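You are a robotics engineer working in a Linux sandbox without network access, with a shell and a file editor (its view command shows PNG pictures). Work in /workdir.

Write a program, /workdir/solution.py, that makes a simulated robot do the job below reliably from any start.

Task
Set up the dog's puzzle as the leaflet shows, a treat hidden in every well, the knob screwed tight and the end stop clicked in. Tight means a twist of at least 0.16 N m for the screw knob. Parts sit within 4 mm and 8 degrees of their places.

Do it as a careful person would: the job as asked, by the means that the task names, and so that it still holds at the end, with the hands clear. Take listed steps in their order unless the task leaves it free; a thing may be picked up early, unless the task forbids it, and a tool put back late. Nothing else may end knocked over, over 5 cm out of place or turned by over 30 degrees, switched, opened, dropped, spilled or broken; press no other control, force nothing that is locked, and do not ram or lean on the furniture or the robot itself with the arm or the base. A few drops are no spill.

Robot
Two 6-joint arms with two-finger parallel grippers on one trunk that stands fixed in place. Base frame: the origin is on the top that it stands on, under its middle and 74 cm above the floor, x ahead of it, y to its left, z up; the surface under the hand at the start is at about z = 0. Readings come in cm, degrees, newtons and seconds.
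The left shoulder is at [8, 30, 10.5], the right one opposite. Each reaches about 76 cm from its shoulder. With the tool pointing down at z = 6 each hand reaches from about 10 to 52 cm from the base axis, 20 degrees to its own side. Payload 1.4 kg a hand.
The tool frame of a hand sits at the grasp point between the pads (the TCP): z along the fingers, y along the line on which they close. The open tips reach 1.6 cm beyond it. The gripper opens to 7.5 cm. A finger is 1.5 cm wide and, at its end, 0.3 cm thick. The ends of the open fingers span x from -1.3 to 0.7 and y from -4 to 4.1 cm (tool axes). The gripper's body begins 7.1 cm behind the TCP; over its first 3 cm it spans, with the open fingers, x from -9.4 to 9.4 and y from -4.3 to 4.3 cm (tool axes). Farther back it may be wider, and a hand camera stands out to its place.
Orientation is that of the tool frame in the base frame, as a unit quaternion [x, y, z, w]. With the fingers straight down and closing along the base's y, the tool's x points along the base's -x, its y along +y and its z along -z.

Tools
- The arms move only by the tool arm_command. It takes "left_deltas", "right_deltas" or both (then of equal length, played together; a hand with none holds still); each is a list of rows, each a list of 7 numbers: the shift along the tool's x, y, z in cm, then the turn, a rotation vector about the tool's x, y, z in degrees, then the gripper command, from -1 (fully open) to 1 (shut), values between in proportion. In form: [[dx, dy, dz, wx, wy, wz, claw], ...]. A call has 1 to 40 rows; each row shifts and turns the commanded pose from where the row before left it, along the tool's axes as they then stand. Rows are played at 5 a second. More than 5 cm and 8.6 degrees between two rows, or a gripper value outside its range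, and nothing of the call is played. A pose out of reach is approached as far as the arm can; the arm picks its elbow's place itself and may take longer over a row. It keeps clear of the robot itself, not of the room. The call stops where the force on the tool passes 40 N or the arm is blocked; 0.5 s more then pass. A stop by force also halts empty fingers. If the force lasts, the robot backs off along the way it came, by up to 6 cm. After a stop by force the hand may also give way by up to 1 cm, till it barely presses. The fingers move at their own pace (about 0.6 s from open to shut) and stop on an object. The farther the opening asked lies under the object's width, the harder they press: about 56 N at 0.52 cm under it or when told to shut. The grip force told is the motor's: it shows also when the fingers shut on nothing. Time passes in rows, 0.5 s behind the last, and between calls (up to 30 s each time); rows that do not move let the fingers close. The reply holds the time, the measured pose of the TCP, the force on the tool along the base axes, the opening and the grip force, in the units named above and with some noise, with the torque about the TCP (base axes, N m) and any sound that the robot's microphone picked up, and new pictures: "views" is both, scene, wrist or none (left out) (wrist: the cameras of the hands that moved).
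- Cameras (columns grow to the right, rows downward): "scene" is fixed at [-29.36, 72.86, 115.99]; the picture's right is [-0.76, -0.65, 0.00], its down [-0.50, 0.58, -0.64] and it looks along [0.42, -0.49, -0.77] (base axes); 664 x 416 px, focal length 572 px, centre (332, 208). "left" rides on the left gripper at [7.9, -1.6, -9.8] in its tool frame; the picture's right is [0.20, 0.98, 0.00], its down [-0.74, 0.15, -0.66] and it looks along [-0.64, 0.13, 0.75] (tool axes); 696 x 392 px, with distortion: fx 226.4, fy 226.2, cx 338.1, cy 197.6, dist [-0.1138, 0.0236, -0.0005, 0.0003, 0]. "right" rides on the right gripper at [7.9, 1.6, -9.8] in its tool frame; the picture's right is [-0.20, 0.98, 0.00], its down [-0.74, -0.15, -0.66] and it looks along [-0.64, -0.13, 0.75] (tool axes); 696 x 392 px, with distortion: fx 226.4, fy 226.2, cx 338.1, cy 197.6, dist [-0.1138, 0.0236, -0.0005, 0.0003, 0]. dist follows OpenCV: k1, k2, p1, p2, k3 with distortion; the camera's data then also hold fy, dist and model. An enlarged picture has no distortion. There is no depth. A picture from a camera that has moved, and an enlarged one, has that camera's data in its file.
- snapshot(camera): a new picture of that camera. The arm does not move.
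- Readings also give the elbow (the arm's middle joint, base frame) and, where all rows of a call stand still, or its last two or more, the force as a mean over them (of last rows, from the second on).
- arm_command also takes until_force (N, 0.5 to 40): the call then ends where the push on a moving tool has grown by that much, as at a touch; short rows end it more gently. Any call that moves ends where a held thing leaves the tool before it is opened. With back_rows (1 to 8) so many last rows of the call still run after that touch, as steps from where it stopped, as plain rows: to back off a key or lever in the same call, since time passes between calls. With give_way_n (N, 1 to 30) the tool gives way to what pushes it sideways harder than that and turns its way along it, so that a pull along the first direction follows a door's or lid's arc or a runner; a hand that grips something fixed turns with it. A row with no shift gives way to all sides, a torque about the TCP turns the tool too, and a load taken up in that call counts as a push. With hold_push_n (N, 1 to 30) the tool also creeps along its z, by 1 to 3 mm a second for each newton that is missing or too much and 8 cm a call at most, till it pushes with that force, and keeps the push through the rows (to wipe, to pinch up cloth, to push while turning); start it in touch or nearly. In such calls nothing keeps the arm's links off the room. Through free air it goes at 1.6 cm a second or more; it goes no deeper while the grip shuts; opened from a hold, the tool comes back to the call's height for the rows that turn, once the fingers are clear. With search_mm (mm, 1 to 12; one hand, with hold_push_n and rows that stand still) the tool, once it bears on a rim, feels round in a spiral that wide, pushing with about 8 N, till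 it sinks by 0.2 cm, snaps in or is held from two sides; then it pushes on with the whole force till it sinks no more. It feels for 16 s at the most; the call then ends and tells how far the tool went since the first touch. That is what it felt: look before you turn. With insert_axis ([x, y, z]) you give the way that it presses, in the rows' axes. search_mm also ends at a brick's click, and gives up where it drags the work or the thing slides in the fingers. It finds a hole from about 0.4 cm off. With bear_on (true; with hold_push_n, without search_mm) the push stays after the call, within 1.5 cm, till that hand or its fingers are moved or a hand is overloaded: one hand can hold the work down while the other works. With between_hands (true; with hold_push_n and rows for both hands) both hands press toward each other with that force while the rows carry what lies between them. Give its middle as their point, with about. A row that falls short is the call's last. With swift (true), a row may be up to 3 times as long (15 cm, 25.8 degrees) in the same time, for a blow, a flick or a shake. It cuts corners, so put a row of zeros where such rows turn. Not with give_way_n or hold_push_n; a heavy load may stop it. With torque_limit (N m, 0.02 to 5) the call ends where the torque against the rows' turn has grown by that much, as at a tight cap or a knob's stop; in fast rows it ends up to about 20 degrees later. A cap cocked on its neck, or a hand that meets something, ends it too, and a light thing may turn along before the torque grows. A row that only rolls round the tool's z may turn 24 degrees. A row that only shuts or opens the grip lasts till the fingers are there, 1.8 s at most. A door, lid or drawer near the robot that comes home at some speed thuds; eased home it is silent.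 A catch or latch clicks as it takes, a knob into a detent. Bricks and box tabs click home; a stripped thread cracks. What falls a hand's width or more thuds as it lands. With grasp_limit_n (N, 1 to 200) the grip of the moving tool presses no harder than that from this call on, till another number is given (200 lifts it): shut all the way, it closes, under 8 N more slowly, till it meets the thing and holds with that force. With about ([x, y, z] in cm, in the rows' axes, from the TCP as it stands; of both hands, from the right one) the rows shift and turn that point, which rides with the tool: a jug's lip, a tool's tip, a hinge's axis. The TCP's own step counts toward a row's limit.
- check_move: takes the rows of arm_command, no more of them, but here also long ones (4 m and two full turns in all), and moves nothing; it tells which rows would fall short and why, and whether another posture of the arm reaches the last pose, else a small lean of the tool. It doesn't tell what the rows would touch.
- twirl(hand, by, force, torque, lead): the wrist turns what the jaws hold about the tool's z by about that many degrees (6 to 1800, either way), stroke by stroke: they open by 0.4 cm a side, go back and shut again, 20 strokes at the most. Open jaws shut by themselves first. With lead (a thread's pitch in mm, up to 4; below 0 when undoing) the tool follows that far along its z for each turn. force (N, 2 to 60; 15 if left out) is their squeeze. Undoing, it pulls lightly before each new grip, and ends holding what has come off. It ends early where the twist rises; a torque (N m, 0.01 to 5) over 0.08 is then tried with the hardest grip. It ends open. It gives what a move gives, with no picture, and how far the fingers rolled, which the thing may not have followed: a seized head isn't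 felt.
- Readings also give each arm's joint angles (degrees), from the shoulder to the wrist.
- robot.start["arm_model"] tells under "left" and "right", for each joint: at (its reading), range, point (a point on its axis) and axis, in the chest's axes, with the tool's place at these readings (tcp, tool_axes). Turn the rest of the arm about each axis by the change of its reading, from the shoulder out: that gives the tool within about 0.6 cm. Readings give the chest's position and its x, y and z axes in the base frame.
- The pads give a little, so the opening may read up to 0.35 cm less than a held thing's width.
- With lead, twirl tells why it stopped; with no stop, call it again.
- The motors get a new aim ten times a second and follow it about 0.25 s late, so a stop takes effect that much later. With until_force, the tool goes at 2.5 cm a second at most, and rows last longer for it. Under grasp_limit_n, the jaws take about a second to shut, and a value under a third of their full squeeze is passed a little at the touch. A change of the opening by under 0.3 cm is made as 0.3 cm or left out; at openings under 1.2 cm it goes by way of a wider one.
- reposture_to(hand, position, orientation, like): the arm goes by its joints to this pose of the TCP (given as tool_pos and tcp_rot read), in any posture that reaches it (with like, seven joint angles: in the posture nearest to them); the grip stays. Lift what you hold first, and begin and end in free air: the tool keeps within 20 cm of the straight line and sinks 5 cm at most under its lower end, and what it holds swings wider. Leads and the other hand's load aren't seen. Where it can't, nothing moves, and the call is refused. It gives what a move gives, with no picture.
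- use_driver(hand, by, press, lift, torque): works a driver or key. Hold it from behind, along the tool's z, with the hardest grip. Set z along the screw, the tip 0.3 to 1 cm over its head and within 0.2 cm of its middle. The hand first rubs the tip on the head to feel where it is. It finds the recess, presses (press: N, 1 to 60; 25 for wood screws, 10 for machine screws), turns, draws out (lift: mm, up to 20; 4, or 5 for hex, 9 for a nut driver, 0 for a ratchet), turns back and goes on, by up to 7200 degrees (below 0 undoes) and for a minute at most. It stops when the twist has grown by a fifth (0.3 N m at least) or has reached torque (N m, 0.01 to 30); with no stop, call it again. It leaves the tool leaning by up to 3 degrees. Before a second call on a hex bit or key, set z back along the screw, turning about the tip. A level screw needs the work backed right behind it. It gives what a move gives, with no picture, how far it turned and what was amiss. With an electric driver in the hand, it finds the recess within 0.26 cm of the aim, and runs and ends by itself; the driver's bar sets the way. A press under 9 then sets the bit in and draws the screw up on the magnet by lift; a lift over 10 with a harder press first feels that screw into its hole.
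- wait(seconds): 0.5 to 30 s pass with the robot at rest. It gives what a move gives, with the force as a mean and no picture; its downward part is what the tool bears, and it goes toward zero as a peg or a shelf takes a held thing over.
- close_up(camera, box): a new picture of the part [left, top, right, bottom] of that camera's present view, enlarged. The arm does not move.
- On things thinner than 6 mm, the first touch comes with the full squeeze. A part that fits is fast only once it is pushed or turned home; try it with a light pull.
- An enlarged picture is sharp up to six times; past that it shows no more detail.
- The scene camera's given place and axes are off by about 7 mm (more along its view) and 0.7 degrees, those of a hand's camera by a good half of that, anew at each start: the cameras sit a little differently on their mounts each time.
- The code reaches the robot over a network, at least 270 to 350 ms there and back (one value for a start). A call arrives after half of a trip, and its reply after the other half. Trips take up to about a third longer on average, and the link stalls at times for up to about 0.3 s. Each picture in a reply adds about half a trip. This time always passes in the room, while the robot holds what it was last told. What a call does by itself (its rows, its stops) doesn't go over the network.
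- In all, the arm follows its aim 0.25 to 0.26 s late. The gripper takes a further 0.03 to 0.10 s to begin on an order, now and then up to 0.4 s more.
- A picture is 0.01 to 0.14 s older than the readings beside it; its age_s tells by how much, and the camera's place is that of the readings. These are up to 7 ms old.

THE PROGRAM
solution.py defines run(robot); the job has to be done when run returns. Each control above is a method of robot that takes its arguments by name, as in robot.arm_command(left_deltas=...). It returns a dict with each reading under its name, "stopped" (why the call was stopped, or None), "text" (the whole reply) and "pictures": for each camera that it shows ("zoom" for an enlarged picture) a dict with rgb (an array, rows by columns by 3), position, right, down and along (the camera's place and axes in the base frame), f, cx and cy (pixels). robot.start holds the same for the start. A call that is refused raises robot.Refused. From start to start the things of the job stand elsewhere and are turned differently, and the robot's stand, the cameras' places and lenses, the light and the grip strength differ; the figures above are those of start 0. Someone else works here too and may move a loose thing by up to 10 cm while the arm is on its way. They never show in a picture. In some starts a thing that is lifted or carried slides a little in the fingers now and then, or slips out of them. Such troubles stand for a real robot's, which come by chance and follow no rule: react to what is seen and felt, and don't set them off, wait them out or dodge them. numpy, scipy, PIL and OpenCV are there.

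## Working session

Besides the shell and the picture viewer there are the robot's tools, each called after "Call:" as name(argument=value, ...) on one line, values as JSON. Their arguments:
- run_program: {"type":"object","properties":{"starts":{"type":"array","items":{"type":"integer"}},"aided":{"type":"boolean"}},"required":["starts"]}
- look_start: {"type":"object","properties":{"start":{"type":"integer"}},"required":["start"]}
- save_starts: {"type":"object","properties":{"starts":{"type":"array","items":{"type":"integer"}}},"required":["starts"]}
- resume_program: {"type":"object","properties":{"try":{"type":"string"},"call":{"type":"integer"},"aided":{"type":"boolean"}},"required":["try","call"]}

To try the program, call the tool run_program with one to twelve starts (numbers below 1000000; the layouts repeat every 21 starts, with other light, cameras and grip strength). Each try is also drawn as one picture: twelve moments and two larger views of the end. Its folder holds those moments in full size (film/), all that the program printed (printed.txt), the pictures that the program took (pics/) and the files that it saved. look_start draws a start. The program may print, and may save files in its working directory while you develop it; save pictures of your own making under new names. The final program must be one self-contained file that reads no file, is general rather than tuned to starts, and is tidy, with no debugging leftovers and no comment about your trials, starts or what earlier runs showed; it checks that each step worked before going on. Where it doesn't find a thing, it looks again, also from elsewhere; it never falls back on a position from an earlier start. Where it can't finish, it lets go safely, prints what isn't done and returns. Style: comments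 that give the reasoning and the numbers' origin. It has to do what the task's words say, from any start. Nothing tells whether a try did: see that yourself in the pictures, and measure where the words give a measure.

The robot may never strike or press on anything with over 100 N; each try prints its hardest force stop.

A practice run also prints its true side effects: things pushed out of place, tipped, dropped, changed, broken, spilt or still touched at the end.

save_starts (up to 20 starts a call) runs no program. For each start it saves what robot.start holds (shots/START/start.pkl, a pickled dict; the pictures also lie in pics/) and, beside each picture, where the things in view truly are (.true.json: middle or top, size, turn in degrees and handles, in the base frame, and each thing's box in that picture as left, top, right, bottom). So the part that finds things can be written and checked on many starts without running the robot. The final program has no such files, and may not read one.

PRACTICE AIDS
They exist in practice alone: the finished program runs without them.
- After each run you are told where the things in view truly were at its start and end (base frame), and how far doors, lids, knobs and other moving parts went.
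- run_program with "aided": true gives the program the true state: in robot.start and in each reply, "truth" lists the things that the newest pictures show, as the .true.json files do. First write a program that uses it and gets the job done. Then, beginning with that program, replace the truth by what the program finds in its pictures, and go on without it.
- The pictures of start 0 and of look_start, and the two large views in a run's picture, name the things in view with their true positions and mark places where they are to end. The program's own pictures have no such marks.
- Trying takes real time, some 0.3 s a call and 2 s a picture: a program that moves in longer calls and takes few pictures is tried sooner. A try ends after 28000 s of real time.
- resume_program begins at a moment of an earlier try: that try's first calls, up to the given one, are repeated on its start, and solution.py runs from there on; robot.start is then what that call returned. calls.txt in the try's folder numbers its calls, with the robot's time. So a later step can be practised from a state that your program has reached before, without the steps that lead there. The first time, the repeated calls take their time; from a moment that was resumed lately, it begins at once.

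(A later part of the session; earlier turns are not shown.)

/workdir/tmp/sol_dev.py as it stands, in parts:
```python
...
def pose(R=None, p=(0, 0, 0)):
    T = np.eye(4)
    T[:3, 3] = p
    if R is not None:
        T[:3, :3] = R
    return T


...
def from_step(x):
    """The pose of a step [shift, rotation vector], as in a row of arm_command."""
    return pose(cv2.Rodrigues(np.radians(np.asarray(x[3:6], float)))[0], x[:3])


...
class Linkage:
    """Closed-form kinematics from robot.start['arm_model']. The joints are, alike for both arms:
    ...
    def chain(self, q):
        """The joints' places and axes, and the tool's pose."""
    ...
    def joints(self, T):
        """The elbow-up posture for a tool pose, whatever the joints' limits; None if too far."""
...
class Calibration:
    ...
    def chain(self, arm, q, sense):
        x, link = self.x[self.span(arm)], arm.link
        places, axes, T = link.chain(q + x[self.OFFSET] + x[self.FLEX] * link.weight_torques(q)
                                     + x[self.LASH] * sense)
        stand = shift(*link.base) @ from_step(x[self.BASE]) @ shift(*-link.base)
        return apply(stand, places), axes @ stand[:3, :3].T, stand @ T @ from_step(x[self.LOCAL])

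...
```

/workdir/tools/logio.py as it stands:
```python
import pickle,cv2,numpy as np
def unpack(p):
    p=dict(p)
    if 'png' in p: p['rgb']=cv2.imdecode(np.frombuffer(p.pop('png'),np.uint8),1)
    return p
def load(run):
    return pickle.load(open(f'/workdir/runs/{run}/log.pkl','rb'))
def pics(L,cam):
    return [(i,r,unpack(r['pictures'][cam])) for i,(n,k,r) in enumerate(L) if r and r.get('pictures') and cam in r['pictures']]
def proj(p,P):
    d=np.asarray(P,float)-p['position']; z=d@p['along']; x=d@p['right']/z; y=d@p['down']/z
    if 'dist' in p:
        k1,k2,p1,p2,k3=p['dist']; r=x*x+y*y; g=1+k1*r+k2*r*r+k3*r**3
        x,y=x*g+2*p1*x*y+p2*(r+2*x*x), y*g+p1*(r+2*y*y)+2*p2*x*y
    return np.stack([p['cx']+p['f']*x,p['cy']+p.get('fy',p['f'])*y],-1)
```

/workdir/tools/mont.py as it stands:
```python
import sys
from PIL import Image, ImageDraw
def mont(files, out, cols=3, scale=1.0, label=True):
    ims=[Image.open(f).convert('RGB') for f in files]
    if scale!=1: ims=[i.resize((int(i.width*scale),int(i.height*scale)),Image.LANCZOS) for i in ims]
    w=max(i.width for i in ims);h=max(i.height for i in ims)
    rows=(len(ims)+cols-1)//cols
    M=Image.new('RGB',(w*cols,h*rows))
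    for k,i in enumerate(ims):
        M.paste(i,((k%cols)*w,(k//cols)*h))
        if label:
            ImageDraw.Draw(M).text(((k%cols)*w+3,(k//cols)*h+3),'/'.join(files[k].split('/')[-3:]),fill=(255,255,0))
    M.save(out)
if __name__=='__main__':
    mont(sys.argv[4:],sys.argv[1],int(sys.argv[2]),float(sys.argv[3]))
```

View /workdir/tmp/a.png

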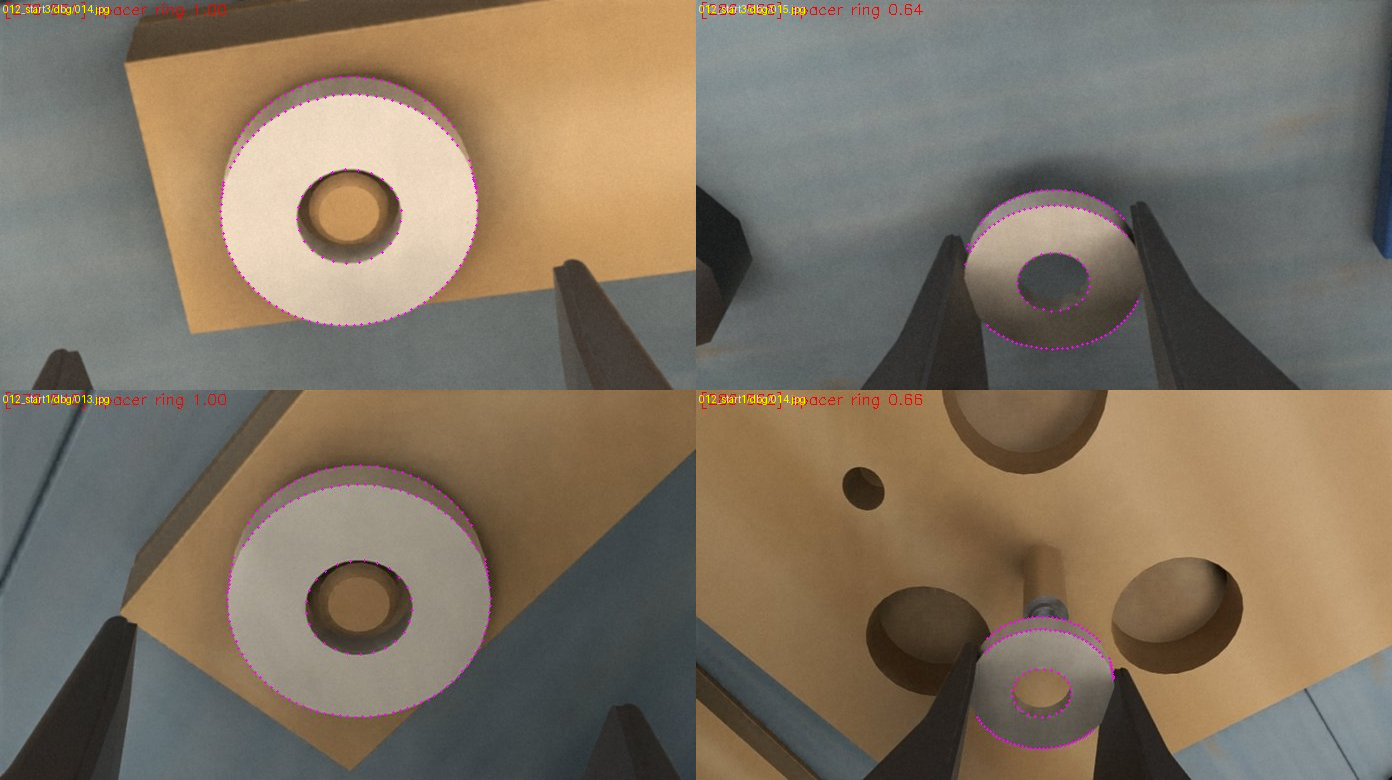

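```bash
cd /workdir && ls -ld --time-style=full-iso runs/01[012]* ; ls -l --time-style=full-iso solution.py runs/012_start1 runs/012_start3 runs/011_start2 | head -50; tail -qn1 runs/011*/dbg.txt; cat exp/rec.py
```

```text
drwxr-xr-x 5 agent agent 4096 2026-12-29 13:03:26.720995166 +0000 runs/010_start0
drwxr-xr-x 5 agent agent 4096 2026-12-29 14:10:22.049164525 +0000 runs/011_start0
drwxr-xr-x 5 agent agent 4096 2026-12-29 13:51:34.973116987 +0000 runs/011_start1
drwxr-xr-x 5 agent agent 4096 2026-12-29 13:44:15.541098453 +0000 runs/011_start2
drwxr-xr-x 5 agent agent 4096 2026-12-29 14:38:19.925235295 +0000 runs/012_start1
drwxr-xr-x 5 agent agent 4096 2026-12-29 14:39:03.477237132 +0000 runs/012_start3
-rw-r--r-- 1 agent agent 105761 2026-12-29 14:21:32.478724064 +0000 solution.py

runs/011_start2:
total 40128
-rw-r--r-- 1 agent agent     9520 1970-01-01 00:00:00.000000000 +0000 calls.txt
drwxr-xr-x 2 agent agent     4096 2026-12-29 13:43:44.237097132 +0000 dbg
-rw-r--r-- 1 agent agent    27568 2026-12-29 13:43:49.267971140 +0000 dbg.txt
drwxr-xr-x 2 agent agent     4096 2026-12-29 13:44:15.501098451 +0000 film
-rw-r--r-- 1 agent agent  1656804 1970-01-01 00:00:00.000000000 +0000 film.png
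-rw-r--r-- 1 agent agent 39258761 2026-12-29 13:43:49.289097346 +0000 log.pkl
drwxr-xr-x 2 agent agent    12288 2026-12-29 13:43:43.799580419 +0000 pics
-rw-r--r-- 1 agent agent        0 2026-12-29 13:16:51.547434227 +0000 printed.txt
-rw-r--r-- 1 agent agent   103827 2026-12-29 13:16:51.158431299 +0000 solution.py

runs/012_start1:
total 21968
-rw-r--r-- 1 agent agent     9549 1970-01-01 00:00:00.000000000 +0000 calls.txt
drwxr-xr-x 2 agent agent     4096 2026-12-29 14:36:18.801230187 +0000 dbg
-rw-r--r-- 1 agent agent    19292 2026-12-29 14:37:40.169233619 +0000 dbg.txt
drwxr-xr-x 2 agent agent     4096 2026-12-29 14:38:19.889235294 +0000 film
-rw-r--r-- 1 agent agent  1691819 1970-01-01 00:00:00.000000000 +0000 film.png
-rw-r--r-- 1 agent agent 20635981 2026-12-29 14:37:40.181233619 +0000 log.pkl
drwxr-xr-x 2 agent agent     4096 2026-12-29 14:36:18.492203589 +0000 pics
-rw-r--r-- 1 agent agent      301 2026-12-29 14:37:40.169233619 +0000 printed.txt
-rw-r--r-- 1 agent agent   105761 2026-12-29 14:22:10.613365210 +0000 solution.py

runs/012_start3:
total 24304
-rw-r--r-- 1 agent agent     9862 1970-01-01 00:00:00.000000000 +0000 calls.txt
drwxr-xr-x 2 agent agent     4096 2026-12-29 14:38:26.081235555 +0000 dbg
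-rw-r--r-- 1 agent agent    19421 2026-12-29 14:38:33.755022117 +0000 dbg.txt
drwxr-xr-x 2 agent agent     4096 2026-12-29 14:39:03.441237131 +0000 film
-rw-r--r-- 1 agent agent  1730922 1970-01-01 00:00:00.000000000 +0000 film.png
-rw-r--r-- 1 agent agent 22996325 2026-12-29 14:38:33.769235879 +0000 log.pkl
drwxr-xr-x 2 agent agent     4096 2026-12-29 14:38:25.972094580 +0000 pics
-rw-r--r-- 1 agent agent        0 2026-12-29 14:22:10.978039781 +0000 printed.txt
-rw-r--r-- 1 agent agent   105761 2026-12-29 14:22:10.614729391 +0000 solution.py
[718 1852] END cpu 80
[502 1245] END cpu 65
[413 1005] END cpu 53
import pickle, cv2
class Rec:
    """development only: records every call and reply"""
    def __init__(s, robot):
        s.r = robot; s.start = robot.start; s.Refused = robot.Refused; s.log = [('start', {}, s._pack(robot.start))]
    def _pack(s, r):
        if not isinstance(r, dict): return r
        d = dict(r)
        if d.get('pictures'):
            d['pictures'] = {k: {**{a: b for a, b in p.items() if a != 'rgb'}, 'png': cv2.imencode('.png', p['rgb'])[1].tobytes()} for k, p in d['pictures'].items()}
        return d
    def __getattr__(s, n):
        f = getattr(s.r, n)
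        def g(**k):
            r = f(**k); s.log.append((n, k, s._pack(r))); return r
        return g
    def note(s, tag, **k):
        s.log.append(('note', dict(k, tag=tag), None))
    def save(s):
        pickle.dump(s.log, open('log.pkl', 'wb'))
```

```bash
cd /workdir && sed -n '/GOAL blue/,/GOAL spacer/p' runs/011_start2/dbg.txt | grep -v "update\|blend" | cut -c1-190 | head -70
```

```text
[110 310] GOAL blue slide
[110 310]   plan blue slide [26.7 62.8 -0. ] left cost 0.8 lean 0 None
[112 318]     see_board None
[113 318]     measure #12 blue slide 116/116 step [ 0.01 -0.01  0.02 -0.16  0.6   0.3 ] z 0.02 vs truth (array([0.32, 0.13, 0.02]), 0.3, 0)
[113 318]     measure #13 blue slide 63/118 step [-0.1  -0.8  -0.91 -0.03 -0.04  0.3 ] z -0.91 vs truth (array([ 0.64,  0.83, -0.91]), -89.7, 0)
[113 318]   plan blue slide [26.5 62.8  0. ] left cost 1.1 lean 0 None
[115 324]     see_board None
[116 324]     measure #14 blue slide 91/91 step [ 0.04 -0.04 -0.06 -0.01 -0.37 -0.1 ] z -0.05 vs truth (array([ 0.38,  0.14, -0.05]), 0.2, 0)
[116 324]     measure #15 blue slide 64/96 step [-0.44  0.02  0.39 -0.08 -0.03 -0.08] z 0.40 vs truth (array([ 0.73, -0.03,  0.4 ]), -89.8, 0)
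[116 324]   plan blue slide [26.6 62.8 -0. ] left cost 0.6 lean 0 None
[117 327]     align [0.02 0.03 0.04]
[119 331]     grip (0, 35) gap 1.66 force 34.2
[123 340]     measure #16 blue slide 73/76 step [ 0.03  0.08 -0.15  0.52 -1.78  0.19] z 5.44 vs truth (array([ 0.14,  0.1 , -0.16]), 0.2, 0)
[126 346]     align [-0.01 -0.03 -0.04]
[127 347]     sink to 3.50 got 3.88 off [ 0.1  -0.22] F [-0.  1.  1.] gap 1.66
[130 349]     measure #17 blue slide 71/76 step [ 0.06  0.05 -0.13  0.18 -1.49 -0.01] z 5.68 vs truth (array([ 0.17,  0.06, -0.12]), -0.5, 0)
[134 355]     align [-0.01 -0.04 -0.09]
[135 357]     sink to 3.50 got 3.57 off [ 0.02 -0.13] F [-2. -2.  0.] gap 1.66
[136 358]     sink to 3.20 got 3.22 off [0.08 0.01] F [-1.  0.  2.] gap 1.66
[137 360]     grip (2.26,) gap 2.27 force 0.1
[138 362]     grip (0, 10) gap 1.71 force 8.8
[146 376]     release at [ 4.   -4.54  3.38] [ 2. -3.  1.]
[147 378]     grip (2.71,) gap 2.72 force 0.1
[150 379]     see_board None
[150 379]     measure #18 blue slide 12/12 step [-0.03  0.   -0.02 -0.    0.02  0.09] z 3.28 vs truth (array([ 0.06,  0.15, -0.02]), -0.2, 0)
[150 379] GOAL orange slide
[150 379]   plan orange slide [37.8 58.7  0. ] left cost 1.1 lean 12 None
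[152 386]     see_board None
[153 386]     measure #19 orange slide 94/98 step [-0.06  0.02 -0.19  0.06  0.08  1.88] z -0.19 vs truth (array([ 0.48, -0.02, -0.19]), -0.1, 0)
[153 386]     measure #20 orange slide 83/95 step [-0.52  0.71 -1.14  0.12 -0.18  1.87] z -1.14 vs truth (array([ 1.33,  0.05, -1.14]), 89.9, 0)
[153 386]   plan orange slide [37.7 58.6 -0. ] left cost 0.7 lean 12 None
[155 390]     align [ 0.04 -0.03 -0.24]
[157 394]     grip (0, 35) gap 1.67 force 33.3
[161 402]     see_board None
[161 402]     measure #21 orange slide 74/82 step [ 0.04 -0.01 -0.04  0.63 -0.14  0.11] z 5.58 vs truth (array([ 0.17,  0.16, -0.02]), 0.1, 0)
[165 409]     align [ 0.03  0.02 -0.1 ]
[166 410]     sink to 3.50 got 4.15 off [ 0.2  -0.21] F [ 1. -3.  5.] gap 1.67
[169 412]     see_board None
[169 412]     measure #22 orange slide 75/82 step [ 0.01 -0.02 -0.01  0.3  -0.04 -0.01] z 5.59 vs truth (array([ 0.13,  0.16, -0.01]), -0.3, 1)
[173 418]     align [ 0.09 -0.18  0.09]
[174 420]     sink to 3.50 got 4.17 off [ 0.26 -0.34] F [-0. -1.  5.] gap 1.67
[177 422]     measure #23 orange slide 74/82 step [-0.01 -0.01 -0.02  0.22  0.06  0.  ] z 5.89 vs truth (array([ 0.14,  0.15, -0.01]), -0.4, 1)
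[181 428]     align [ 0.12 -0.08  0.07]
[182 430]     sink to 3.50 got 3.44 off [ 0.15 -0.05] F [-2.  2. -0.] gap 1.67
[183 431]     sink to 3.20 got 3.29 off [ 0.1  -0.03] F [-2. -0.  2.] gap 1.67
[184 432]     grip (2.27,) gap 2.27 force 0.0
[185 434]     grip (0, 10) gap 1.69 force 14.2
[190 443]     release at [ 9.45 -4.46  3.37] [-1. -0. -0.]
[191 444]     grip (2.69,) gap 2.68 force 0.2
[194 446]     see_board None
[194 446]     measure #24 orange slide 25/25 step [ 0.02 -0.11 -0.12  0.62  0.06 -0.48] z 3.18 vs truth (array([ 0.16,  0.09, -0.12]), -0.7, 0)
[194 446] GOAL end stop
[194 446]   plan end stop [29.5 51.6  0. ] left cost 1.1 lean 0 None
[196 452]     see_board None
[197 452]     measure #25 end stop 141/141 step [ 0.02 -0.01 -0.08  0.01 -0.02 -0.  ] z -0.08 vs truth None
[197 452]   plan end stop [29.4 51.6 -0. ] left cost 0.6 lean 0 None
[199 457]     align [-0.03 -0.07 -0.07]
[201 461]     grip (0, 45) gap 1.69 force 40.9
[205 469]     see_board None
[205 469]     measure #26 end stop 105/117 step [ 0.05  0.07 -0.05  0.98 -1.23 -0.01] z 4.92 vs truth None
[209 475]     align [-0.05 -0.08 -0.02]
[210 477]     sink to 2.60 got 2.77 off [-0.01 -0.08] F [-1.  0.  1.] gap 1.69
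[211 478]     sink to 2.15 got 2.34 off [ 0.08 -0.01] F [ 1. -1.  4.] gap 1.69
[212 481]     SAID {'heard': 'snap'} 
[212 481]     press (30,) {'rows': 10} foot [14.28 -4.74  1.98] [ 3. -3. 22.]
[212 481]     release at [14.28 -4.74  1.98] [ 3. -3. 22.]
[213 483]     grip (2.69,) gap 2.68 force 0.0
[216 484]     see_board None
[216 484]     measure #27 end stop 82/108 step [ 0.01  0.07 -0.04  0.92 -0.07 -0.  ] z 2.21 vs truth None
[216 484] GOAL spacer ring
```

```bash
cd /workdir && for s in 0 1; do sed -n '/GOAL blue/,/GOAL end/p' runs/011_start$s/dbg.txt | grep -v "update\|blend\|see_board\|plan\|measure" | cut -c1-150 | tail -n 22; echo; done; grep -A9 "GOAL screw" runs/011_start*/dbg.txt | grep -c . ; for s in 0 1 2; do sed -n '/GOAL screw/,/GOAL lock/p' runs/011_start$s/dbg.txt | grep  "sink\|press\|stroke" | cut -c1-210 | (head -n 4; tail -n 3); done
```

```text
[154 414]     sink to 3.20 got 3.58 off [ 0.13 -0.22] F [ 1. -6.  2.] gap 1.67
[155 416]     grip (2.27,) gap 2.27 force 0.0
[156 417]     grip (0, 10) gap 1.69 force 13.8
[159 423]     release at [12.39 -4.65  3.32] [ 2. -5.  1.]
[160 424]     grip (2.69,) gap 2.7 force 0.1
[163 426] GOAL orange slide
[167 436]     align [-0.02  0.08 -0.07]
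[169 440]     grip (0, 35) gap 1.67 force 33.2
[177 455]     align [-0.01  0.08 -0.17]
[178 457]     sink to 3.50 got 3.92 off [ 0.02 -0.13] F [ 4. -8.  7.] gap 1.67
[185 466]     align [-0.04  0.12  0.06]
[186 467]     sink to 3.50 got 3.99 off [ 0.04 -0.02] F [ 2. -6.  3.] gap 1.67
[193 476]     align [ 0.03 -0.   -0.03]
[194 477]     sink to 3.50 got 4.08 off [-0.03 -0.08] F [ 2. -4.  3.] gap 1.67
[200 484]     align [-0.01 -0.02 -0.16]
[201 486]     sink to 3.50 got 4.03 off [ 0.02 -0.18] F [ 3. -5.  2.] gap 1.67
[208 494]     align [ 0.05 -0.18  0.03]
[209 496]     sink to 3.50 got 4.00 off [ 0.02 -0.17] F [ 3. -6.  4.] gap 1.67
[210 498] SETBACK it won't go in
[210 498]   recover left 1.67 orange slide
[211 499] SETBACK there is no way for the arm
[211 499] GOAL end stop

[120 349]     grip (0, 10) gap 1.72 force 9.2
[128 362]     release at [ 3.95 -4.6   3.39] [ 1. -2.  1.]
[129 364]     grip (2.7199999999999998,) gap 2.7 force 0.0
[132 366] GOAL orange slide
[137 377]     align [-0.06  0.05 -0.07]
[139 381]     grip (0, 35) gap 1.67 force 35.1
[140 383] SETBACK this grasp can't reach its place
[140 383]   recover left 1.67 orange slide
[144 389]     align [0.15 0.06 0.04]
[145 391]     sink to -0.10 got -0.01 off [-0.02 -0.03] F [2. 2. 4.] gap 1.67
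[145 391]     release at [-35.57   8.61  -0.01] [2. 2. 4.]
[146 392]     grip (2.67,) gap 2.67 force 0.1
[152 401]     align [-0.05  0.02 -0.05]
[154 404]     grip (0, 35) gap 1.67 force 36.1
[162 419]     align [ 0.04 -0.08 -0.09]
[163 421]     sink to 3.50 got 3.73 off [ 0.09 -0.12] F [-0.  0.  1.] gap 1.67
[164 422]     sink to 3.20 got 3.54 off [ 0.06 -0.14] F [0. 0. 2.] gap 1.67
[165 424]     grip (2.27,) gap 2.26 force 0.2
[166 425]     grip (0, 10) gap 1.7 force 8.9
[167 427]     release at [14.96 -4.72  3.54] [ 3. -4.  0.]
[168 428]     grip (2.7,) gap 2.7 force 0.0
[171 430] GOAL end stop

32
[578 1411]     sink to -0.10 got -0.01 off [0.11 0.04] F [0. 0. 3.] gap 3.13
[596 1453]     sink to 7.20 got 7.57 off [ 0.05 -0.06] F [-0. -1.  2.] gap 3.13
[597 1470]     press (6,) {'search_mm': 4} foot [-9.83  0.09  7.04] [-1. -0.  9.]
[598 1472]     sink to 7.20 got 7.04 off [ 0.02 -0.06] F [ 2. -1.  9.] gap 3.13
[399 897]     sink to 7.20 got 7.45 off [ 0.06 -0.03] F [1. 0. 4.] gap 3.13
[400 898]     sink to 7.20 got 7.44 off [ 0.01 -0.01] F [4. 1. 2.] gap 3.13
[401 909]     stroke total 144 foot 7.39 tool [-9.89  0.16  9.48] lag 0.9 T [0.01, -0.05, 0.07] F [ 1. -2.  0.] gap 3.13 None
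[407 941]     stroke total 396 foot 7.30 tool [-9.78  0.13  9.2 ] lag 0.7 T [0.0, 0.0, 0.1] F [ 2. -1.  2.] gap 3.13 None
[309 654]     sink to 7.20 got 7.39 off [ 0.03 -0.  ] F [ 2. -1.  2.] gap 3.13
[310 656]     sink to 7.20 got 7.39 off [ 0.02 -0.  ] F [0. 1. 2.] gap 3.13
[311 666]     stroke total 108 foot 7.36 tool [-9.84 -0.03  9.14] lag 0.7 T [-0.06, 0.19, 0.08] F [ 4.  0. -2.] gap 3.13 None
[317 696]     stroke total 323 foot 7.28 tool [-9.82  0.02  9.  ] lag 0.9 T [-0.13, 0.19, 0.0] F [4. 2. 1.] gap 3.13 None
```

```bash
cd /workdir && cat tmp/kp.py | head -50; cat tools/dev.py; cat tools/replay.py | head -40
```

```text
import sys; sys.path[:0]=['/workdir/tools']
from dev import *
for run in sys.argv[1:]:
  L=[x for x in load(run) if x[0]!='note']; st=L[0][2]
  for name in ('left','right'):
    lk=Linkage(st,name); rp=lambda r:pose(Rotation.from_quat(r[name+'_tcp_rot']).as_matrix(),r[name+'_tool_pos'])
    C=rp(st); D=[]; ok=True; lastq=lk.joints(C)
    for i,(n,k,r) in enumerate(L):
        if name+'_deltas' not in k: continue
        if r['stopped']: C=rp(r); ok=True; lastq=lk.joints(C); continue
        if 'hold_push_n' in k: ok=False
        Cs=[C]
        for row in k[name+'_deltas']: C=C@from_step(row); Cs.append(C)
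        if not ok: continue
        q=lk.joints(rp(r)); a=lk.joints(C)
        if q is None or a is None: continue
        pl,ax,T=lk.chain(q); F=np.array(r.get(name+'_mean force',r[name+'_contact_force'])); M=np.array(r[name+'_torque'])
        tau=-(ax@M+(ax*np.cross(T[:3,3]-pl,F)).sum(1)/100)
        D.append(np.r_[i,a-q,tau,q-lastq,lk.weight_torques(q)]); lastq=q
    D=np.array(D)
    if len(D)<30: continue
    print(run,name,len(D))
    for j in range(6):
        lag,tau,mv,g=D[:,1+j],D[:,7+j],D[:,13+j],D[:,19+j]
        A=np.c_[lag,np.ones(len(D)),g]; c=np.linalg.lstsq(A,tau,rcond=None)[0]
        up,dn=lag[mv>0.5],lag[mv<-0.5]
        print('  J%d kp %.1f Nm/rad  off %.2f g %.3f res %.3f | lag up %.2f+-%.2f down %.2f+-%.2f'%(j+1,np.degrees(c[0]),c[1],c[2],np.std(tau-A@c),np.median(up),1.48*np.median(abs(up-np.median(up))),np.median(dn),1.48*np.median(abs(dn-np.median(dn)))))
import sys,glob,types
sys.path[:0]=['/workdir/tools','/workdir/exp']
from logio import *
_src=''.join(open(f).read() for f in sorted(glob.glob('/workdir/src/*.py')))
open('/workdir/tmp/sol_dev.py','w').write(_src)
sys.path.insert(0,'/workdir/tmp')
import sol_dev as S
from sol_dev import *
np.set_printoptions(suppress=True,linewidth=170,precision=3)
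def draw(view,edges,T,k=1,col=(255,0,255),im=None):
    if im is None: im=cv2.resize(view.rgb.astype(np.uint8),None,fx=k,fy=k,interpolation=cv2.INTER_CUBIC)
    for u in view.pixels(apply(T,edges.point)):
        cv2.circle(im,(int((u[0]+.5)*k),int((u[1]+.5)*k)),1 if k>2 else 0,col,-1)
    return im
def sheet(ims,cols,out='/workdir/tmp/a.png'):
    h=max(i.shape[0] for i in ims);w=max(i.shape[1] for i in ims)
    M=np.zeros((h*((len(ims)+cols-1)//cols),w*cols,3),np.uint8)
    for n,i in enumerate(ims): M[n//cols*h:n//cols*h+i.shape[0],n%cols*w:n%cols*w+i.shape[1]]=i
    cv2.imwrite(out,M[...,::-1])
def zooms(run):
    """(note, View with true pose) for each noted close-up"""
    L=load(run); out=[]
    for i,(n,k,r) in enumerate(L):
        if n=='note' and i+1<len(L) and L[i+1][0]=='close_up':
            v=View(unpack(L[i+1][2]['pictures']['zoom']),k.get('white'))
            if 'pose' in k: v.pose=k['pose']
            v.box=L[i+1][1]['box']; out.append((k,v))
    return out
def label(im,t):
    im=np.ascontiguousarray(im.astype(np.uint8)); cv2.putText(im,t,(4,14),0,.5,(255,0,0),1); return im
from dev import *
import types
def views_of(run,upto=None):
    """calibrated views of a run's log"""
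    L=load(run); fix=lambda r:dict(r,pictures={k:unpack(p) for k,p in (r.get('pictures') or {}).items()})
    st=fix(L[0][2]); W=World(); R=types.SimpleNamespace(start=st); arms={n:Arm(R,n,W.calibration) for n in('left','right')}
    for n,a in arms.items(): a.find_fingers(a.view(st['pictures'][n]))
    truth=[]; V=[]; scenes=[]
    for n,k,r in L[:upto]:
        if n=='note': continue
        r=fix(r)
        for t in r.get('truth') or []:
            if 'centre' in t and not any(t['name']==u['name'] and norm(np.subtract(t['centre'],u['centre']))<.3 for u in truth): truth.append(t)
        if n=='start': continue
        for name,a in arms.items():
            if name+'_deltas' in k: a.take(r)
            if name in r['pictures']: V.append(a.view(r['pictures'][name]))
        if 'scene' in r['pictures']: scenes.append(View(r['pictures']['scene']))
    b=[t for t in truth if 'board' in t['name']]
    if b: W.calibration.reset_board(*b[0]['centre'][:2],b[0]['yaw'],.05)
    else: any(W.search_board(v,2) for v in scenes+V)
    for v in sorted(V,key=lambda v:-v.sees(apply(W.board,W.FEATURES.point)).sum()): W.see_board(v.arm.locate(v))
    for v in V: v.arm.locate(v)
    return W,arms,V,scenes,truth
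def measures(run):
    """(number, part, view, note) for each traced measure()"""
    L=load(run); out=[]; pic=None; n=1
    for name,k,r in L:
        if r and r.get('pictures'): pic=list(r['pictures'].values())[-1]; truth=r.get('truth')
        if name=='note' and k['tag']=='measure':
            v=View(unpack(pic),k['white']); v.pose=k['pose']; v.mount=k['mount']; v.gap=k['vgap']
            v.blocked=[apply(inv(v.mount),p) for p in fingers(v.gap)+hand_body(v.gap)]
            if k.get('sunk'): v.sunk=partial(World.sunk,types.SimpleNamespace(board=k['board']),v)
            n+=1; out.append((k.get('n',n),PARTS[k['part']],v,dict(k,truth=truth)))
    return out
def overlay(v,part,T,gap,k=2,pad=25,reach=5):
    e=part_edges(v,part,T,gap); uv,nrm=edge_pixels(v,e,T); off,good=find_edges(v,e,uv,nrm,reach)
    im=cv2.resize(np.clip(v.rgb*1.15,0,255).astype(np.uint8),None,fx=k,fy=k,interpolation=cv2.INTER_CUBIC)
    for u,n_,o,g in zip(uv,nrm,off,good):
        a=((u+.5)*k).astype(int); b=((u+n_*o*1+.5)*k).astype(int)
```

```bash
cd /workdir && python3 tmp/kp.py 012_start1 012_start3 011_start2; grep -n "stroke" runs/011_start2/dbg.txt | tail -n 4 | cut -c1-230; sed -n '/GOAL lock/,$p' runs/011_start2/dbg.txt | grep -v "update\|blend\|see_board" | cut -c1-170
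```

```text
012_start1 left 236
  J1 kp 22.4 Nm/rad  off -0.08 g 0.000 res 0.184 | lag up 0.18+-0.25 down -0.08+-0.19
  J2 kp 19.6 Nm/rad  off -0.06 g 0.026 res 0.405 | lag up 0.60+-0.35 down -0.30+-0.30
  J3 kp 61.0 Nm/rad  off 1.46 g -0.345 res 0.503 | lag up 0.64+-0.25 down -0.31+-0.33
  J4 kp -1.6 Nm/rad  off -0.01 g -0.347 res 0.405 | lag up 0.06+-0.18 down -0.91+-0.25
  J5 kp -0.8 Nm/rad  off -0.01 g 0.257 res 0.147 | lag up 0.03+-0.40 down -0.26+-0.25
  J6 kp 2.6 Nm/rad  off 0.01 g 2.035 res 0.066 | lag up 0.30+-0.17 down -0.18+-0.34
012_start1 right 143
  J1 kp 26.6 Nm/rad  off 0.03 g 0.000 res 0.237 | lag up 0.27+-0.27 down -0.22+-0.28
  J2 kp -28.9 Nm/rad  off -0.05 g 0.039 res 1.021 | lag up 0.62+-0.39 down -0.18+-0.30
  J3 kp 86.0 Nm/rad  off -8.55 g 1.683 res 1.318 | lag up 0.13+-0.47 down -0.69+-0.52
  J4 kp -72.4 Nm/rad  off -0.33 g 0.711 res 1.191 | lag up 0.36+-0.42 down -0.39+-0.42
  J5 kp 0.5 Nm/rad  off -0.00 g 0.247 res 0.098 | lag up 0.20+-0.39 down -0.45+-0.13
  J6 kp 4.6 Nm/rad  off -0.03 g -11.022 res 0.054 | lag up 0.43+-0.33 down -0.35+-0.29
012_start3 right 372
  J1 kp 6.1 Nm/rad  off -0.03 g 0.000 res 0.189 | lag up 0.12+-0.23 down -0.26+-0.42
  J2 kp 5.8 Nm/rad  off 0.30 g -0.029 res 0.600 | lag up 0.84+-1.04 down -0.13+-0.39
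  J3 kp 1.9 Nm/rad  off -1.77 g 0.426 res 0.917 | lag up 0.41+-0.77 down -0.62+-0.95
  J4 kp -0.2 Nm/rad  off 0.11 g -0.001 res 0.525 | lag up 0.28+-0.96 down -0.65+-1.01
  J5 kp 2.0 Nm/rad  off 0.00 g -0.106 res 0.112 | lag up 0.21+-0.29 down -0.25+-0.29
  J6 kp 4.4 Nm/rad  off 0.03 g -11.608 res 0.055 | lag up 0.24+-0.37 down -0.15+-0.32
011_start2 left 168
  J1 kp 4.6 Nm/rad  off -0.01 g 0.000 res 0.165 | lag up 0.24+-0.26 down -0.02+-0.20
  J2 kp 8.6 Nm/rad  off 0.16 g -0.006 res 0.363 | lag up 0.28+-0.29 down -0.70+-0.37
  J3 kp 47.8 Nm/rad  off -1.17 g 0.234 res 0.546 | lag up 0.64+-0.46 down -0.31+-0.53
  J4 kp 1.7 Nm/rad  off 0.18 g -0.112 res 0.488 | lag up 0.11+-0.36 down -0.49+-0.27
  J5 kp 3.1 Nm/rad  off -0.00 g 0.518 res 0.116 | lag up 0.21+-0.54 down -0.17+-0.27
  J6 kp 0.4 Nm/rad  off -0.00 g -5.401 res 0.068 | lag up 0.72+-0.64 down 0.04+-0.37
343:[367 893]     stroke total 1836 foot 6.76 tool [-9.87  0.02  8.64] lag 0.3 T [-0.06, 0.2, 0.1] F [3. 0. 0.] gap 3.11 None
347:[373 921]     stroke total 2051 foot 6.68 tool [-9.72  0.02  8.44] lag 1.0 T [-0.2, 0.1, 0.12] F [4. 1. 0.] gap 3.11 None
352:[378 946]     stroke total 2168 foot 6.64 tool [-9.8   0.06  8.4 ] lag 0.2 T [-0.07, 0.03, -0.09] F [-0.  2.  0.] gap 3.11 stopped in row 31 (left hand): the torque grew by the amount asked; the commanded pose is now the measu
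357:[383 956]     stroke total 2172 foot 6.64 tool [-9.67  0.05  8.34] lag 0.2 T [0.04, 0.02, -0.13] F [2. 1. 1.] gap 3.11 stopped in row 3 (left hand): the torque grew by the amount asked; the commanded pose is now the measured o
[387 959] GOAL locking peg
[387 959]   plan locking peg [43.1 39.3  0. ] left cost 1.2 lean 0 None
[390 966]     measure #41 locking peg 204/204 step [ 0.07  0.01 -0.15  0.09 -0.46 -0.  ] z -0.15 vs truth None
[390 966]   plan locking peg [43.2 39.3 -0. ] left cost 0.7 lean 0 None
[393 971]     align [ 0.04 -0.03  0.04]
[395 975]     grip (0, 35) gap 1.66 force 34.1
[399 981]     measure #42 locking peg 109/111 step [ 0.09  0.04 -0.11  0.3  -1.58  0.04] z 6.21 vs truth None
[399 981]     measure #43 disc 107/137 step [-0.03  0.02 -0.03 -0.1  -0.   -0.63] z 3.77 vs truth (array([ 0.26,  0.03, -0.03]), 0.1, 0)
[399 981]     measure #44 disc 55/80 step [-0.02  0.   -0.02 -0.   -0.06 -0.04] z 3.78 vs truth (array([ 0.25,  0.04, -0.02]), 0.1, 0)
[401 985]     align [-0.01 -0.   -0.2 ]
[402 986]     sink to 4.10 got 4.19 off [ 0.11 -0.04] F [ 0. -0.  2.] gap 1.66
[403 988]     sink to 3.70 got 3.79 off [ 0.13 -0.  ] F [ 0. -1.  2.] gap 1.66
[406 992]     align [-0.03  0.02  0.05]
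[407 994]     sink to 2.60 got 2.76 off [ 0.11 -0.01] F [-0.  0.  2.] gap 1.66
[408 995]     sink to 2.20 got 2.39 off [ 0.08 -0.03] F [ 1. -0.  1.] gap 1.66
[408 995]     release at [-5.    2.88  2.39] [ 1. -0.  1.]
[409 996]     grip (2.66,) gap 2.66 force 0.1
[412 998]     measure #45 locking peg 129/149 step [ 0.12  0.01 -0.23 -0.06 -1.17  0.  ] z 2.07 vs truth None
[413 1005] END cpu 53
```

```bash
cd /workdir && cat > tmp/kp2.py <<'E'
import sys; sys.path[:0]=['/workdir/tools']
from dev import *
for run in sys.argv[1:]:
  L=[x for x in load(run) if x[0]!='note']; st=L[0][2]
  for name in ('left','right'):
    lk=Linkage(st,name); rp=lambda r:pose(Rotation.from_quat(r[name+'_tcp_rot']).as_matrix(),r[name+'_tool_pos'])
    C=rp(st); D=[]; prev=None
    for i,(n,k,r) in enumerate(L):
        if name+'_deltas' not in k: continue
        if r['stopped'] or 'hold_push_n' in k: C=rp(r); prev=None; continue
        for row in k[name+'_deltas']: C=C@from_step(row)
        q=lk.joints(rp(r)); a=lk.joints(C)
        if q is None or a is None: prev=None; continue
        pl,ax,T=lk.chain(q); F=np.array(r.get(name+'_mean force',r[name+'_contact_force'])); M=np.array(r[name+'_torque'])
        tau=-(ax@M+(ax*np.cross(T[:3,3]-pl,F)).sum(1)/100)
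        if prev is not None and abs(q-prev[2]).max()<3: D.append(np.r_[a-q-prev[0],tau-prev[1]])
        prev=(a-q,tau,q)
    D=np.array(D)
    if len(D)<30: continue
    print(run,name,len(D))
    for j in range(6):
        x,y=D[:,j],D[:,6+j]; c=(x@y)/(x@x); c2=(y@y)/(x@y)
        print('  J%d kp %.1f..%.1f Nm/rad  r %.2f sd lag %.2f'%(j+1,np.degrees(c),np.degrees(c2),np.corrcoef(x,y)[0,1],x.std()))
E
python3 tmp/kp2.py 012_start1 012_start3; python3 - <<'E'
import sys; sys.path[:0]=['/workdir/tools']
from dev import *
L=[x for x in load('011_start2') if x[0]!='note']
print(L[212][2]['text']); print(L[211][2]['text'])
E
```

```text
012_start1 left 192
  J1 kp 12.7..459.1 Nm/rad  r 0.17 sd lag 0.16
  J2 kp 31.6..105.2 Nm/rad  r 0.54 sd lag 0.57
  J3 kp 66.0..119.2 Nm/rad  r 0.74 sd lag 0.61
  J4 kp 2.4..803.8 Nm/rad  r 0.05 sd lag 0.61
  J5 kp 2.3..903.8 Nm/rad  r 0.05 sd lag 0.21
  J6 kp 4.6..66.8 Nm/rad  r 0.26 sd lag 0.27
012_start1 right 106
  J1 kp 28.6..1151.1 Nm/rad  r 0.16 sd lag 0.10
  J2 kp -19.0..-1011.0 Nm/rad  r -0.06 sd lag 0.51
  J3 kp 86.9..317.0 Nm/rad  r 0.46 sd lag 0.62
  J4 kp -57.1..-615.8 Nm/rad  r -0.21 sd lag 0.44
  J5 kp 6.5..139.7 Nm/rad  r 0.22 sd lag 0.22
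  J6 kp 2.7..123.7 Nm/rad  r 0.16 sd lag 0.19
012_start3 right 298
  J1 kp 0.0..415338.6 Nm/rad  r 0.00 sd lag 0.11
  J2 kp 29.1..136.8 Nm/rad  r 0.43 sd lag 0.61
  J3 kp 72.7..135.4 Nm/rad  r 0.73 sd lag 0.65
  J4 kp -8.5..-304.8 Nm/rad  r -0.17 sd lag 0.68
  J5 kp 4.3..210.3 Nm/rad  r 0.14 sd lag 0.23
  J6 kp 4.3..74.3 Nm/rad  r 0.24 sd lag 0.22
time: 481.2
left_tool_pos: [23.89, 11.66, 5.77]
left_tcp_rot: [0.343, 0.939, 0.0, -0.012]
left_contact_force: [3.1, -1.8, 29.0]
left_mean force: [3.02, -3.07, 21.58]
left_torque: [0.14, 0.34, 0.0]
left_finger_gap: 1.69
left_grasp_force: 40.5
left_joint angles: [44.5, 9.3, 0.0, 110.3, 61.7, 89.4, 4.4]
left_elbow: [10.5, 25.6, 36.59]
right_tool_pos: [6.03, -53.84, 14.85]
right_tcp_rot: [0.705, 0.709, 0.004, -0.002]
right_contact_force: [-1.1, 1.0, -0.2]
right_mean force: [0.06, -0.28, -0.13]
right_torque: [-0.02, -0.02, 0.01]
right_finger_gap: 7.51
right_grasp_force: 0.0
right_joint angles: [-90.0, 2.8, 0.0, 96.5, 81.2, 89.8, -0.3]
right_elbow: [6.01, -33.3, 36.9]
left joints allow a turn about the tool's z of: [130.0, -120.0]
chest position: [0.01, -0.0, 10.49]
chest axes: [[1.0, 0.0, 0.0002], [0.0, 1.0, 0.0001], [-0.0002, -0.0001, 1.0]]
heard: snap
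time: 478.4
left_tool_pos: [24.05, 11.57, 6.16]
left_tcp_rot: [0.342, 0.939, 0.007, -0.024]
left_contact_force: [1.1, -0.9, 3.5]
left_torque: [0.03, -0.05, 0.07]
left_finger_gap: 1.69
left_grasp_force: 40.8
left_joint angles: [44.6, 10.9, 0.0, 107.7, 64.2, 89.6, 4.6]
left_elbow: [11.0, 25.08, 36.4]
right_tool_pos: [6.03, -53.84, 14.85]
right_tcp_rot: [0.705, 0.709, 0.004, -0.002]
right_contact_force: [0.1, 0.0, 0.5]
right_torque: [-0.03, 0.03, 0.03]
right_finger_gap: 7.51
right_grasp_force: 0.0
right_joint angles: [-90.0, 2.8, 0.0, 96.5, 81.2, 89.8, -0.3]
right_elbow: [6.01, -33.3, 36.9]
left joints allow a turn about the tool's z of: [130.0, -120.0]
chest position: [0.01, -0.0, 10.49]
chest axes: [[1.0, 0.0, 0.0], [0.0, 1.0, 0.0], [0.0, 0.0, 1.0]]
```

```bash
cd /workdir && python3 - <<'E'
import sys; sys.path[:0]=['/workdir/tools']
from dev import *
L=[x for x in load('012_start3') if x[0]!='note']
for i in range(276,290):
    n,k,r=L[i]
    if n=='arm_command': print(i,len(k['right_deltas']),np.sum(k['right_deltas'],0)[:6].round(2),r['right_tool_pos'],r['right_joint angles'],r['right_finger_gap'],r['right_contact_force'])
E
```

```text
276 7 [ 2.08  7.43  2.25 -1.3  12.21 -0.18] [43.48, -18.93, 7.21] [15.5, 34.5, 0.0, 71.1, 71.5, 90.8, 11.2] 4.99 [0.7, -0.4, 1.2]
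279 3 [ 0.17  0.32  2.39 -0.08  0.02 -0.49] [43.51, -18.7, 4.97] [15.8, 34.9, 0.0, 75.5, 66.5, 90.7, 11.2] 4.99 [-0.2, -0.2, 1.3]
280 2 [ 0.04  0.09  0.22  0.04  0.1  -0.15] [43.44, -18.65, 4.75] [15.9, 35.0, 0.0, 76.0, 66.0, 90.7, 11.2] 4.99 [0.5, -0.7, 2.2]
281 3 [ 0.05  0.06  1.11  0.04  0.1  -0.08] [43.43, -18.61, 3.66] [16.0, 35.3, 0.0, 78.0, 63.7, 90.7, 11.3] 4.99 [0.6, -0.8, 1.3]
282 2 [0. 0. 0. 0. 0. 0.] [43.28, -18.56, 3.29] [16.1, 35.9, 0.0, 77.8, 63.9, 90.7, 11.3] 3.1 [-4.8, -1.4, -0.4]
283 4 [-0.4   0.01 -3.14 -0.14 -1.03 -0.02] [43.51, -18.5, 5.52] [16.0, 35.7, 0.0, 73.1, 68.9, 90.6, 11.3] 3.1 [5.8, 0.9, -0.1]
284 3 [-0.09 -0.01 -1.75  0.04  0.2  -0.  ] [43.51, -18.51, 7.13] [16.1, 35.6, 0.0, 69.7, 72.5, 90.6, 11.3] 3.1 [0.3, -0.5, -2.5]
285 26 [30.51 20.11  3.8  -2.84  2.78  0.24] [11.19, -0.02, 3.59] [72.0, 10.2, 0.0, 114.1, 52.0, 89.1, 67.1] 3.1 [0.4, -0.6, 1.8]
287 2 [-0.32 -0.29  0.91  0.5  -0.51 -0.21] [11.29, -0.31, 2.68] [71.8, 11.1, 0.0, 115.3, 50.7, 89.3, 66.9] 3.1 [-0.4, -0.1, 0.9]
288 4 [-0.12  0.01  0.94 -0.13 -0.12  0.27] [11.37, -0.11, 2.17] [71.8, 11.7, 0.0, 115.8, 49.3, 89.3, 66.7] 3.1 [0.5, 0.4, 5.1]
289 2 [0. 0. 0. 0. 0. 0.] [11.36, -0.45, 2.2] [71.7, 11.6, 0.0, 115.8, 50.0, 89.5, 66.7] 4.09 [0.6, 1.7, 5.0]
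```

```bash
cd /workdir && grep -B1 "GOAL" runs/011_start2/dbg.txt runs/011_start1/dbg.txt| grep measure | cut -c1-190; cat tmp/t4.py
```

```text
runs/011_start2/dbg.txt-[57 191]     measure #4 treat 78/91 step [ 0.09  0.15 -0.1  -0.54  1.    0.36] z 1.15 vs truth (array([ 0.27,  0.09, -0.08]), 0.1, 0)
runs/011_start2/dbg.txt-[88 275]     measure #8 red stopper 52/97 step [-0.2   0.77  0.94 -0.89 -0.72 -0.  ] z 3.64 vs truth (array([-0.75,  0.04,  0.88]), 0, 0)
runs/011_start2/dbg.txt-[110 310]     measure #11 green stopper 51/111 step [-0.77  0.09  0.83 -0.21 -1.29 -0.  ] z 3.53 vs truth (array([-0.64,  0.37,  0.77]), 0, 0)
runs/011_start2/dbg.txt-[150 379]     measure #18 blue slide 12/12 step [-0.03  0.   -0.02 -0.    0.02  0.09] z 3.28 vs truth (array([ 0.06,  0.15, -0.02]), -0.2, 0)
runs/011_start2/dbg.txt-[194 446]     measure #24 orange slide 25/25 step [ 0.02 -0.11 -0.12  0.62  0.06 -0.48] z 3.18 vs truth (array([ 0.16,  0.09, -0.12]), -0.7, 0)
runs/011_start2/dbg.txt-[216 484]     measure #27 end stop 82/108 step [ 0.01  0.07 -0.04  0.92 -0.07 -0.  ] z 2.21 vs truth None
runs/011_start2/dbg.txt-[256 556]     measure #33 spacer ring 109/114 step [ 0.05  0.03  0.01 -0.14 -0.19 -0.  ] z 3.31 vs truth (array([ 0.21,  0.13, -0.04]), 0, 0)
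runs/011_start2/dbg.txt-[291 618]     measure #37 disc 172/190 step [-0.04  0.01 -0.01  0.09 -0.13 -0.5 ] z 3.79 vs truth (array([ 0.25,  0.14, -0.01]), 0.2, 0)
runs/011_start2/dbg.txt-[387 959]     measure #40 screw knob 80/133 step [-0.    0.    0.03  0.18 -0.09  0.5 ] z 6.65 vs truth None
runs/011_start1/dbg.txt-[56 185]     measure #4 treat 82/85 step [-0.07  0.02 -0.19 -0.54 -0.28 -0.05] z 1.06 vs truth (array([ 0.09, -0.07, -0.17]), 0.3, 0)
runs/011_start1/dbg.txt-[78 247]     measure #7 red stopper 35/77 step [-1.18 -0.18  0.79 -0.36  1.45 -0.  ] z 3.49 vs truth (array([-0.76, -1.03,  0.34]), 0, 14)
runs/011_start1/dbg.txt-[101 311]     measure #10 green stopper 44/94 step [-0.62  0.14  0.99 -1.2  -2.54  0.  ] z 3.69 vs truth (array([-0.58,  0.31,  0.93]), 0, 0)
runs/011_start1/dbg.txt-[132 366]     measure #14 blue slide 12/12 step [-0.02  0.   -0.01  0.02  0.01 -0.55] z 3.29 vs truth (array([ 0.04,  0.04, -0.01]), -0.3, 0)
runs/011_start1/dbg.txt-[171 430]     measure #21 orange slide 0/0 step [ 0. -0. -0.  0.  0.  0.] z 3.30 vs truth (array([ 0.27,  5.38, -0.  ]), -0.8, 0)
runs/011_start1/dbg.txt-[363 829]     measure #46 spacer ring 109/111 step [-0.03  0.03  0.02 -0.28 -0.11  0.  ] z 3.32 vs truth (array([ 0.08, -0.07, -0.03]), 0, 0)
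runs/011_start1/dbg.txt-[383 866]     measure #49 disc 156/175 step [ 0.03  0.03 -0.02 -0.04 -0.11 -0.69] z 3.78 vs truth (array([ 0.04, -0.1 , -0.02]), -0.4, 0)
runs/011_start1/dbg.txt-[474 1194]     measure #52 screw knob 74/133 step [ 0.01  0.02  0.04  0.2  -0.09  1.29] z 6.66 vs truth None
import sys,time; sys.path[:0]=['/workdir/tools','/workdir/tmp']
from replay import *
ims=[]; want=list(map(int,sys.argv[2:]))
def vs(part,P,truth):
    c=[t for t in truth or [] if part.name in t['name'] and 'centre' in t]
    if not c: return None
    m=apply(P,[0,0,part.height/2]); t=min(c,key=lambda t:norm(m-t['centre']))
    return (m-t['centre']).round(2), round(float(wrap(yaw_of(P)-t['yaw'],part.period)),1) if part.period else 0
for n,part,v,k in measures(sys.argv[1]):
    if n in want or not want:
        t=time.time(); f=measure(v,part,k['P'],k['prior'],k['gap'])
        print(n,part.name,'%d/%d'%(f.count,f.expected),to_step(inv(k['P'])@v.pose@f.T).round(2),'z%.2f'%(v.pose@f.T)[2,3],vs(part,v.pose@f.T,k['truth']),'%.1fs'%(time.time()-t))
        if want: ims.append(label(overlay(v,part,f.T,k['gap']),str(n)))
if ims: sheet([cv2.resize(i,None,fx=.7,fy=.7,interpolation=cv2.INTER_AREA) for i in ims],3)
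```

```bash
cd /workdir && python3 tools/mont.py tmp/a.png 3 0.7 runs/011_start2/dbg/{004,008,011,018,024,027}.jpg runs/011_start1/dbg/{007,010,021}.jpg
```

```text
(no output)
```

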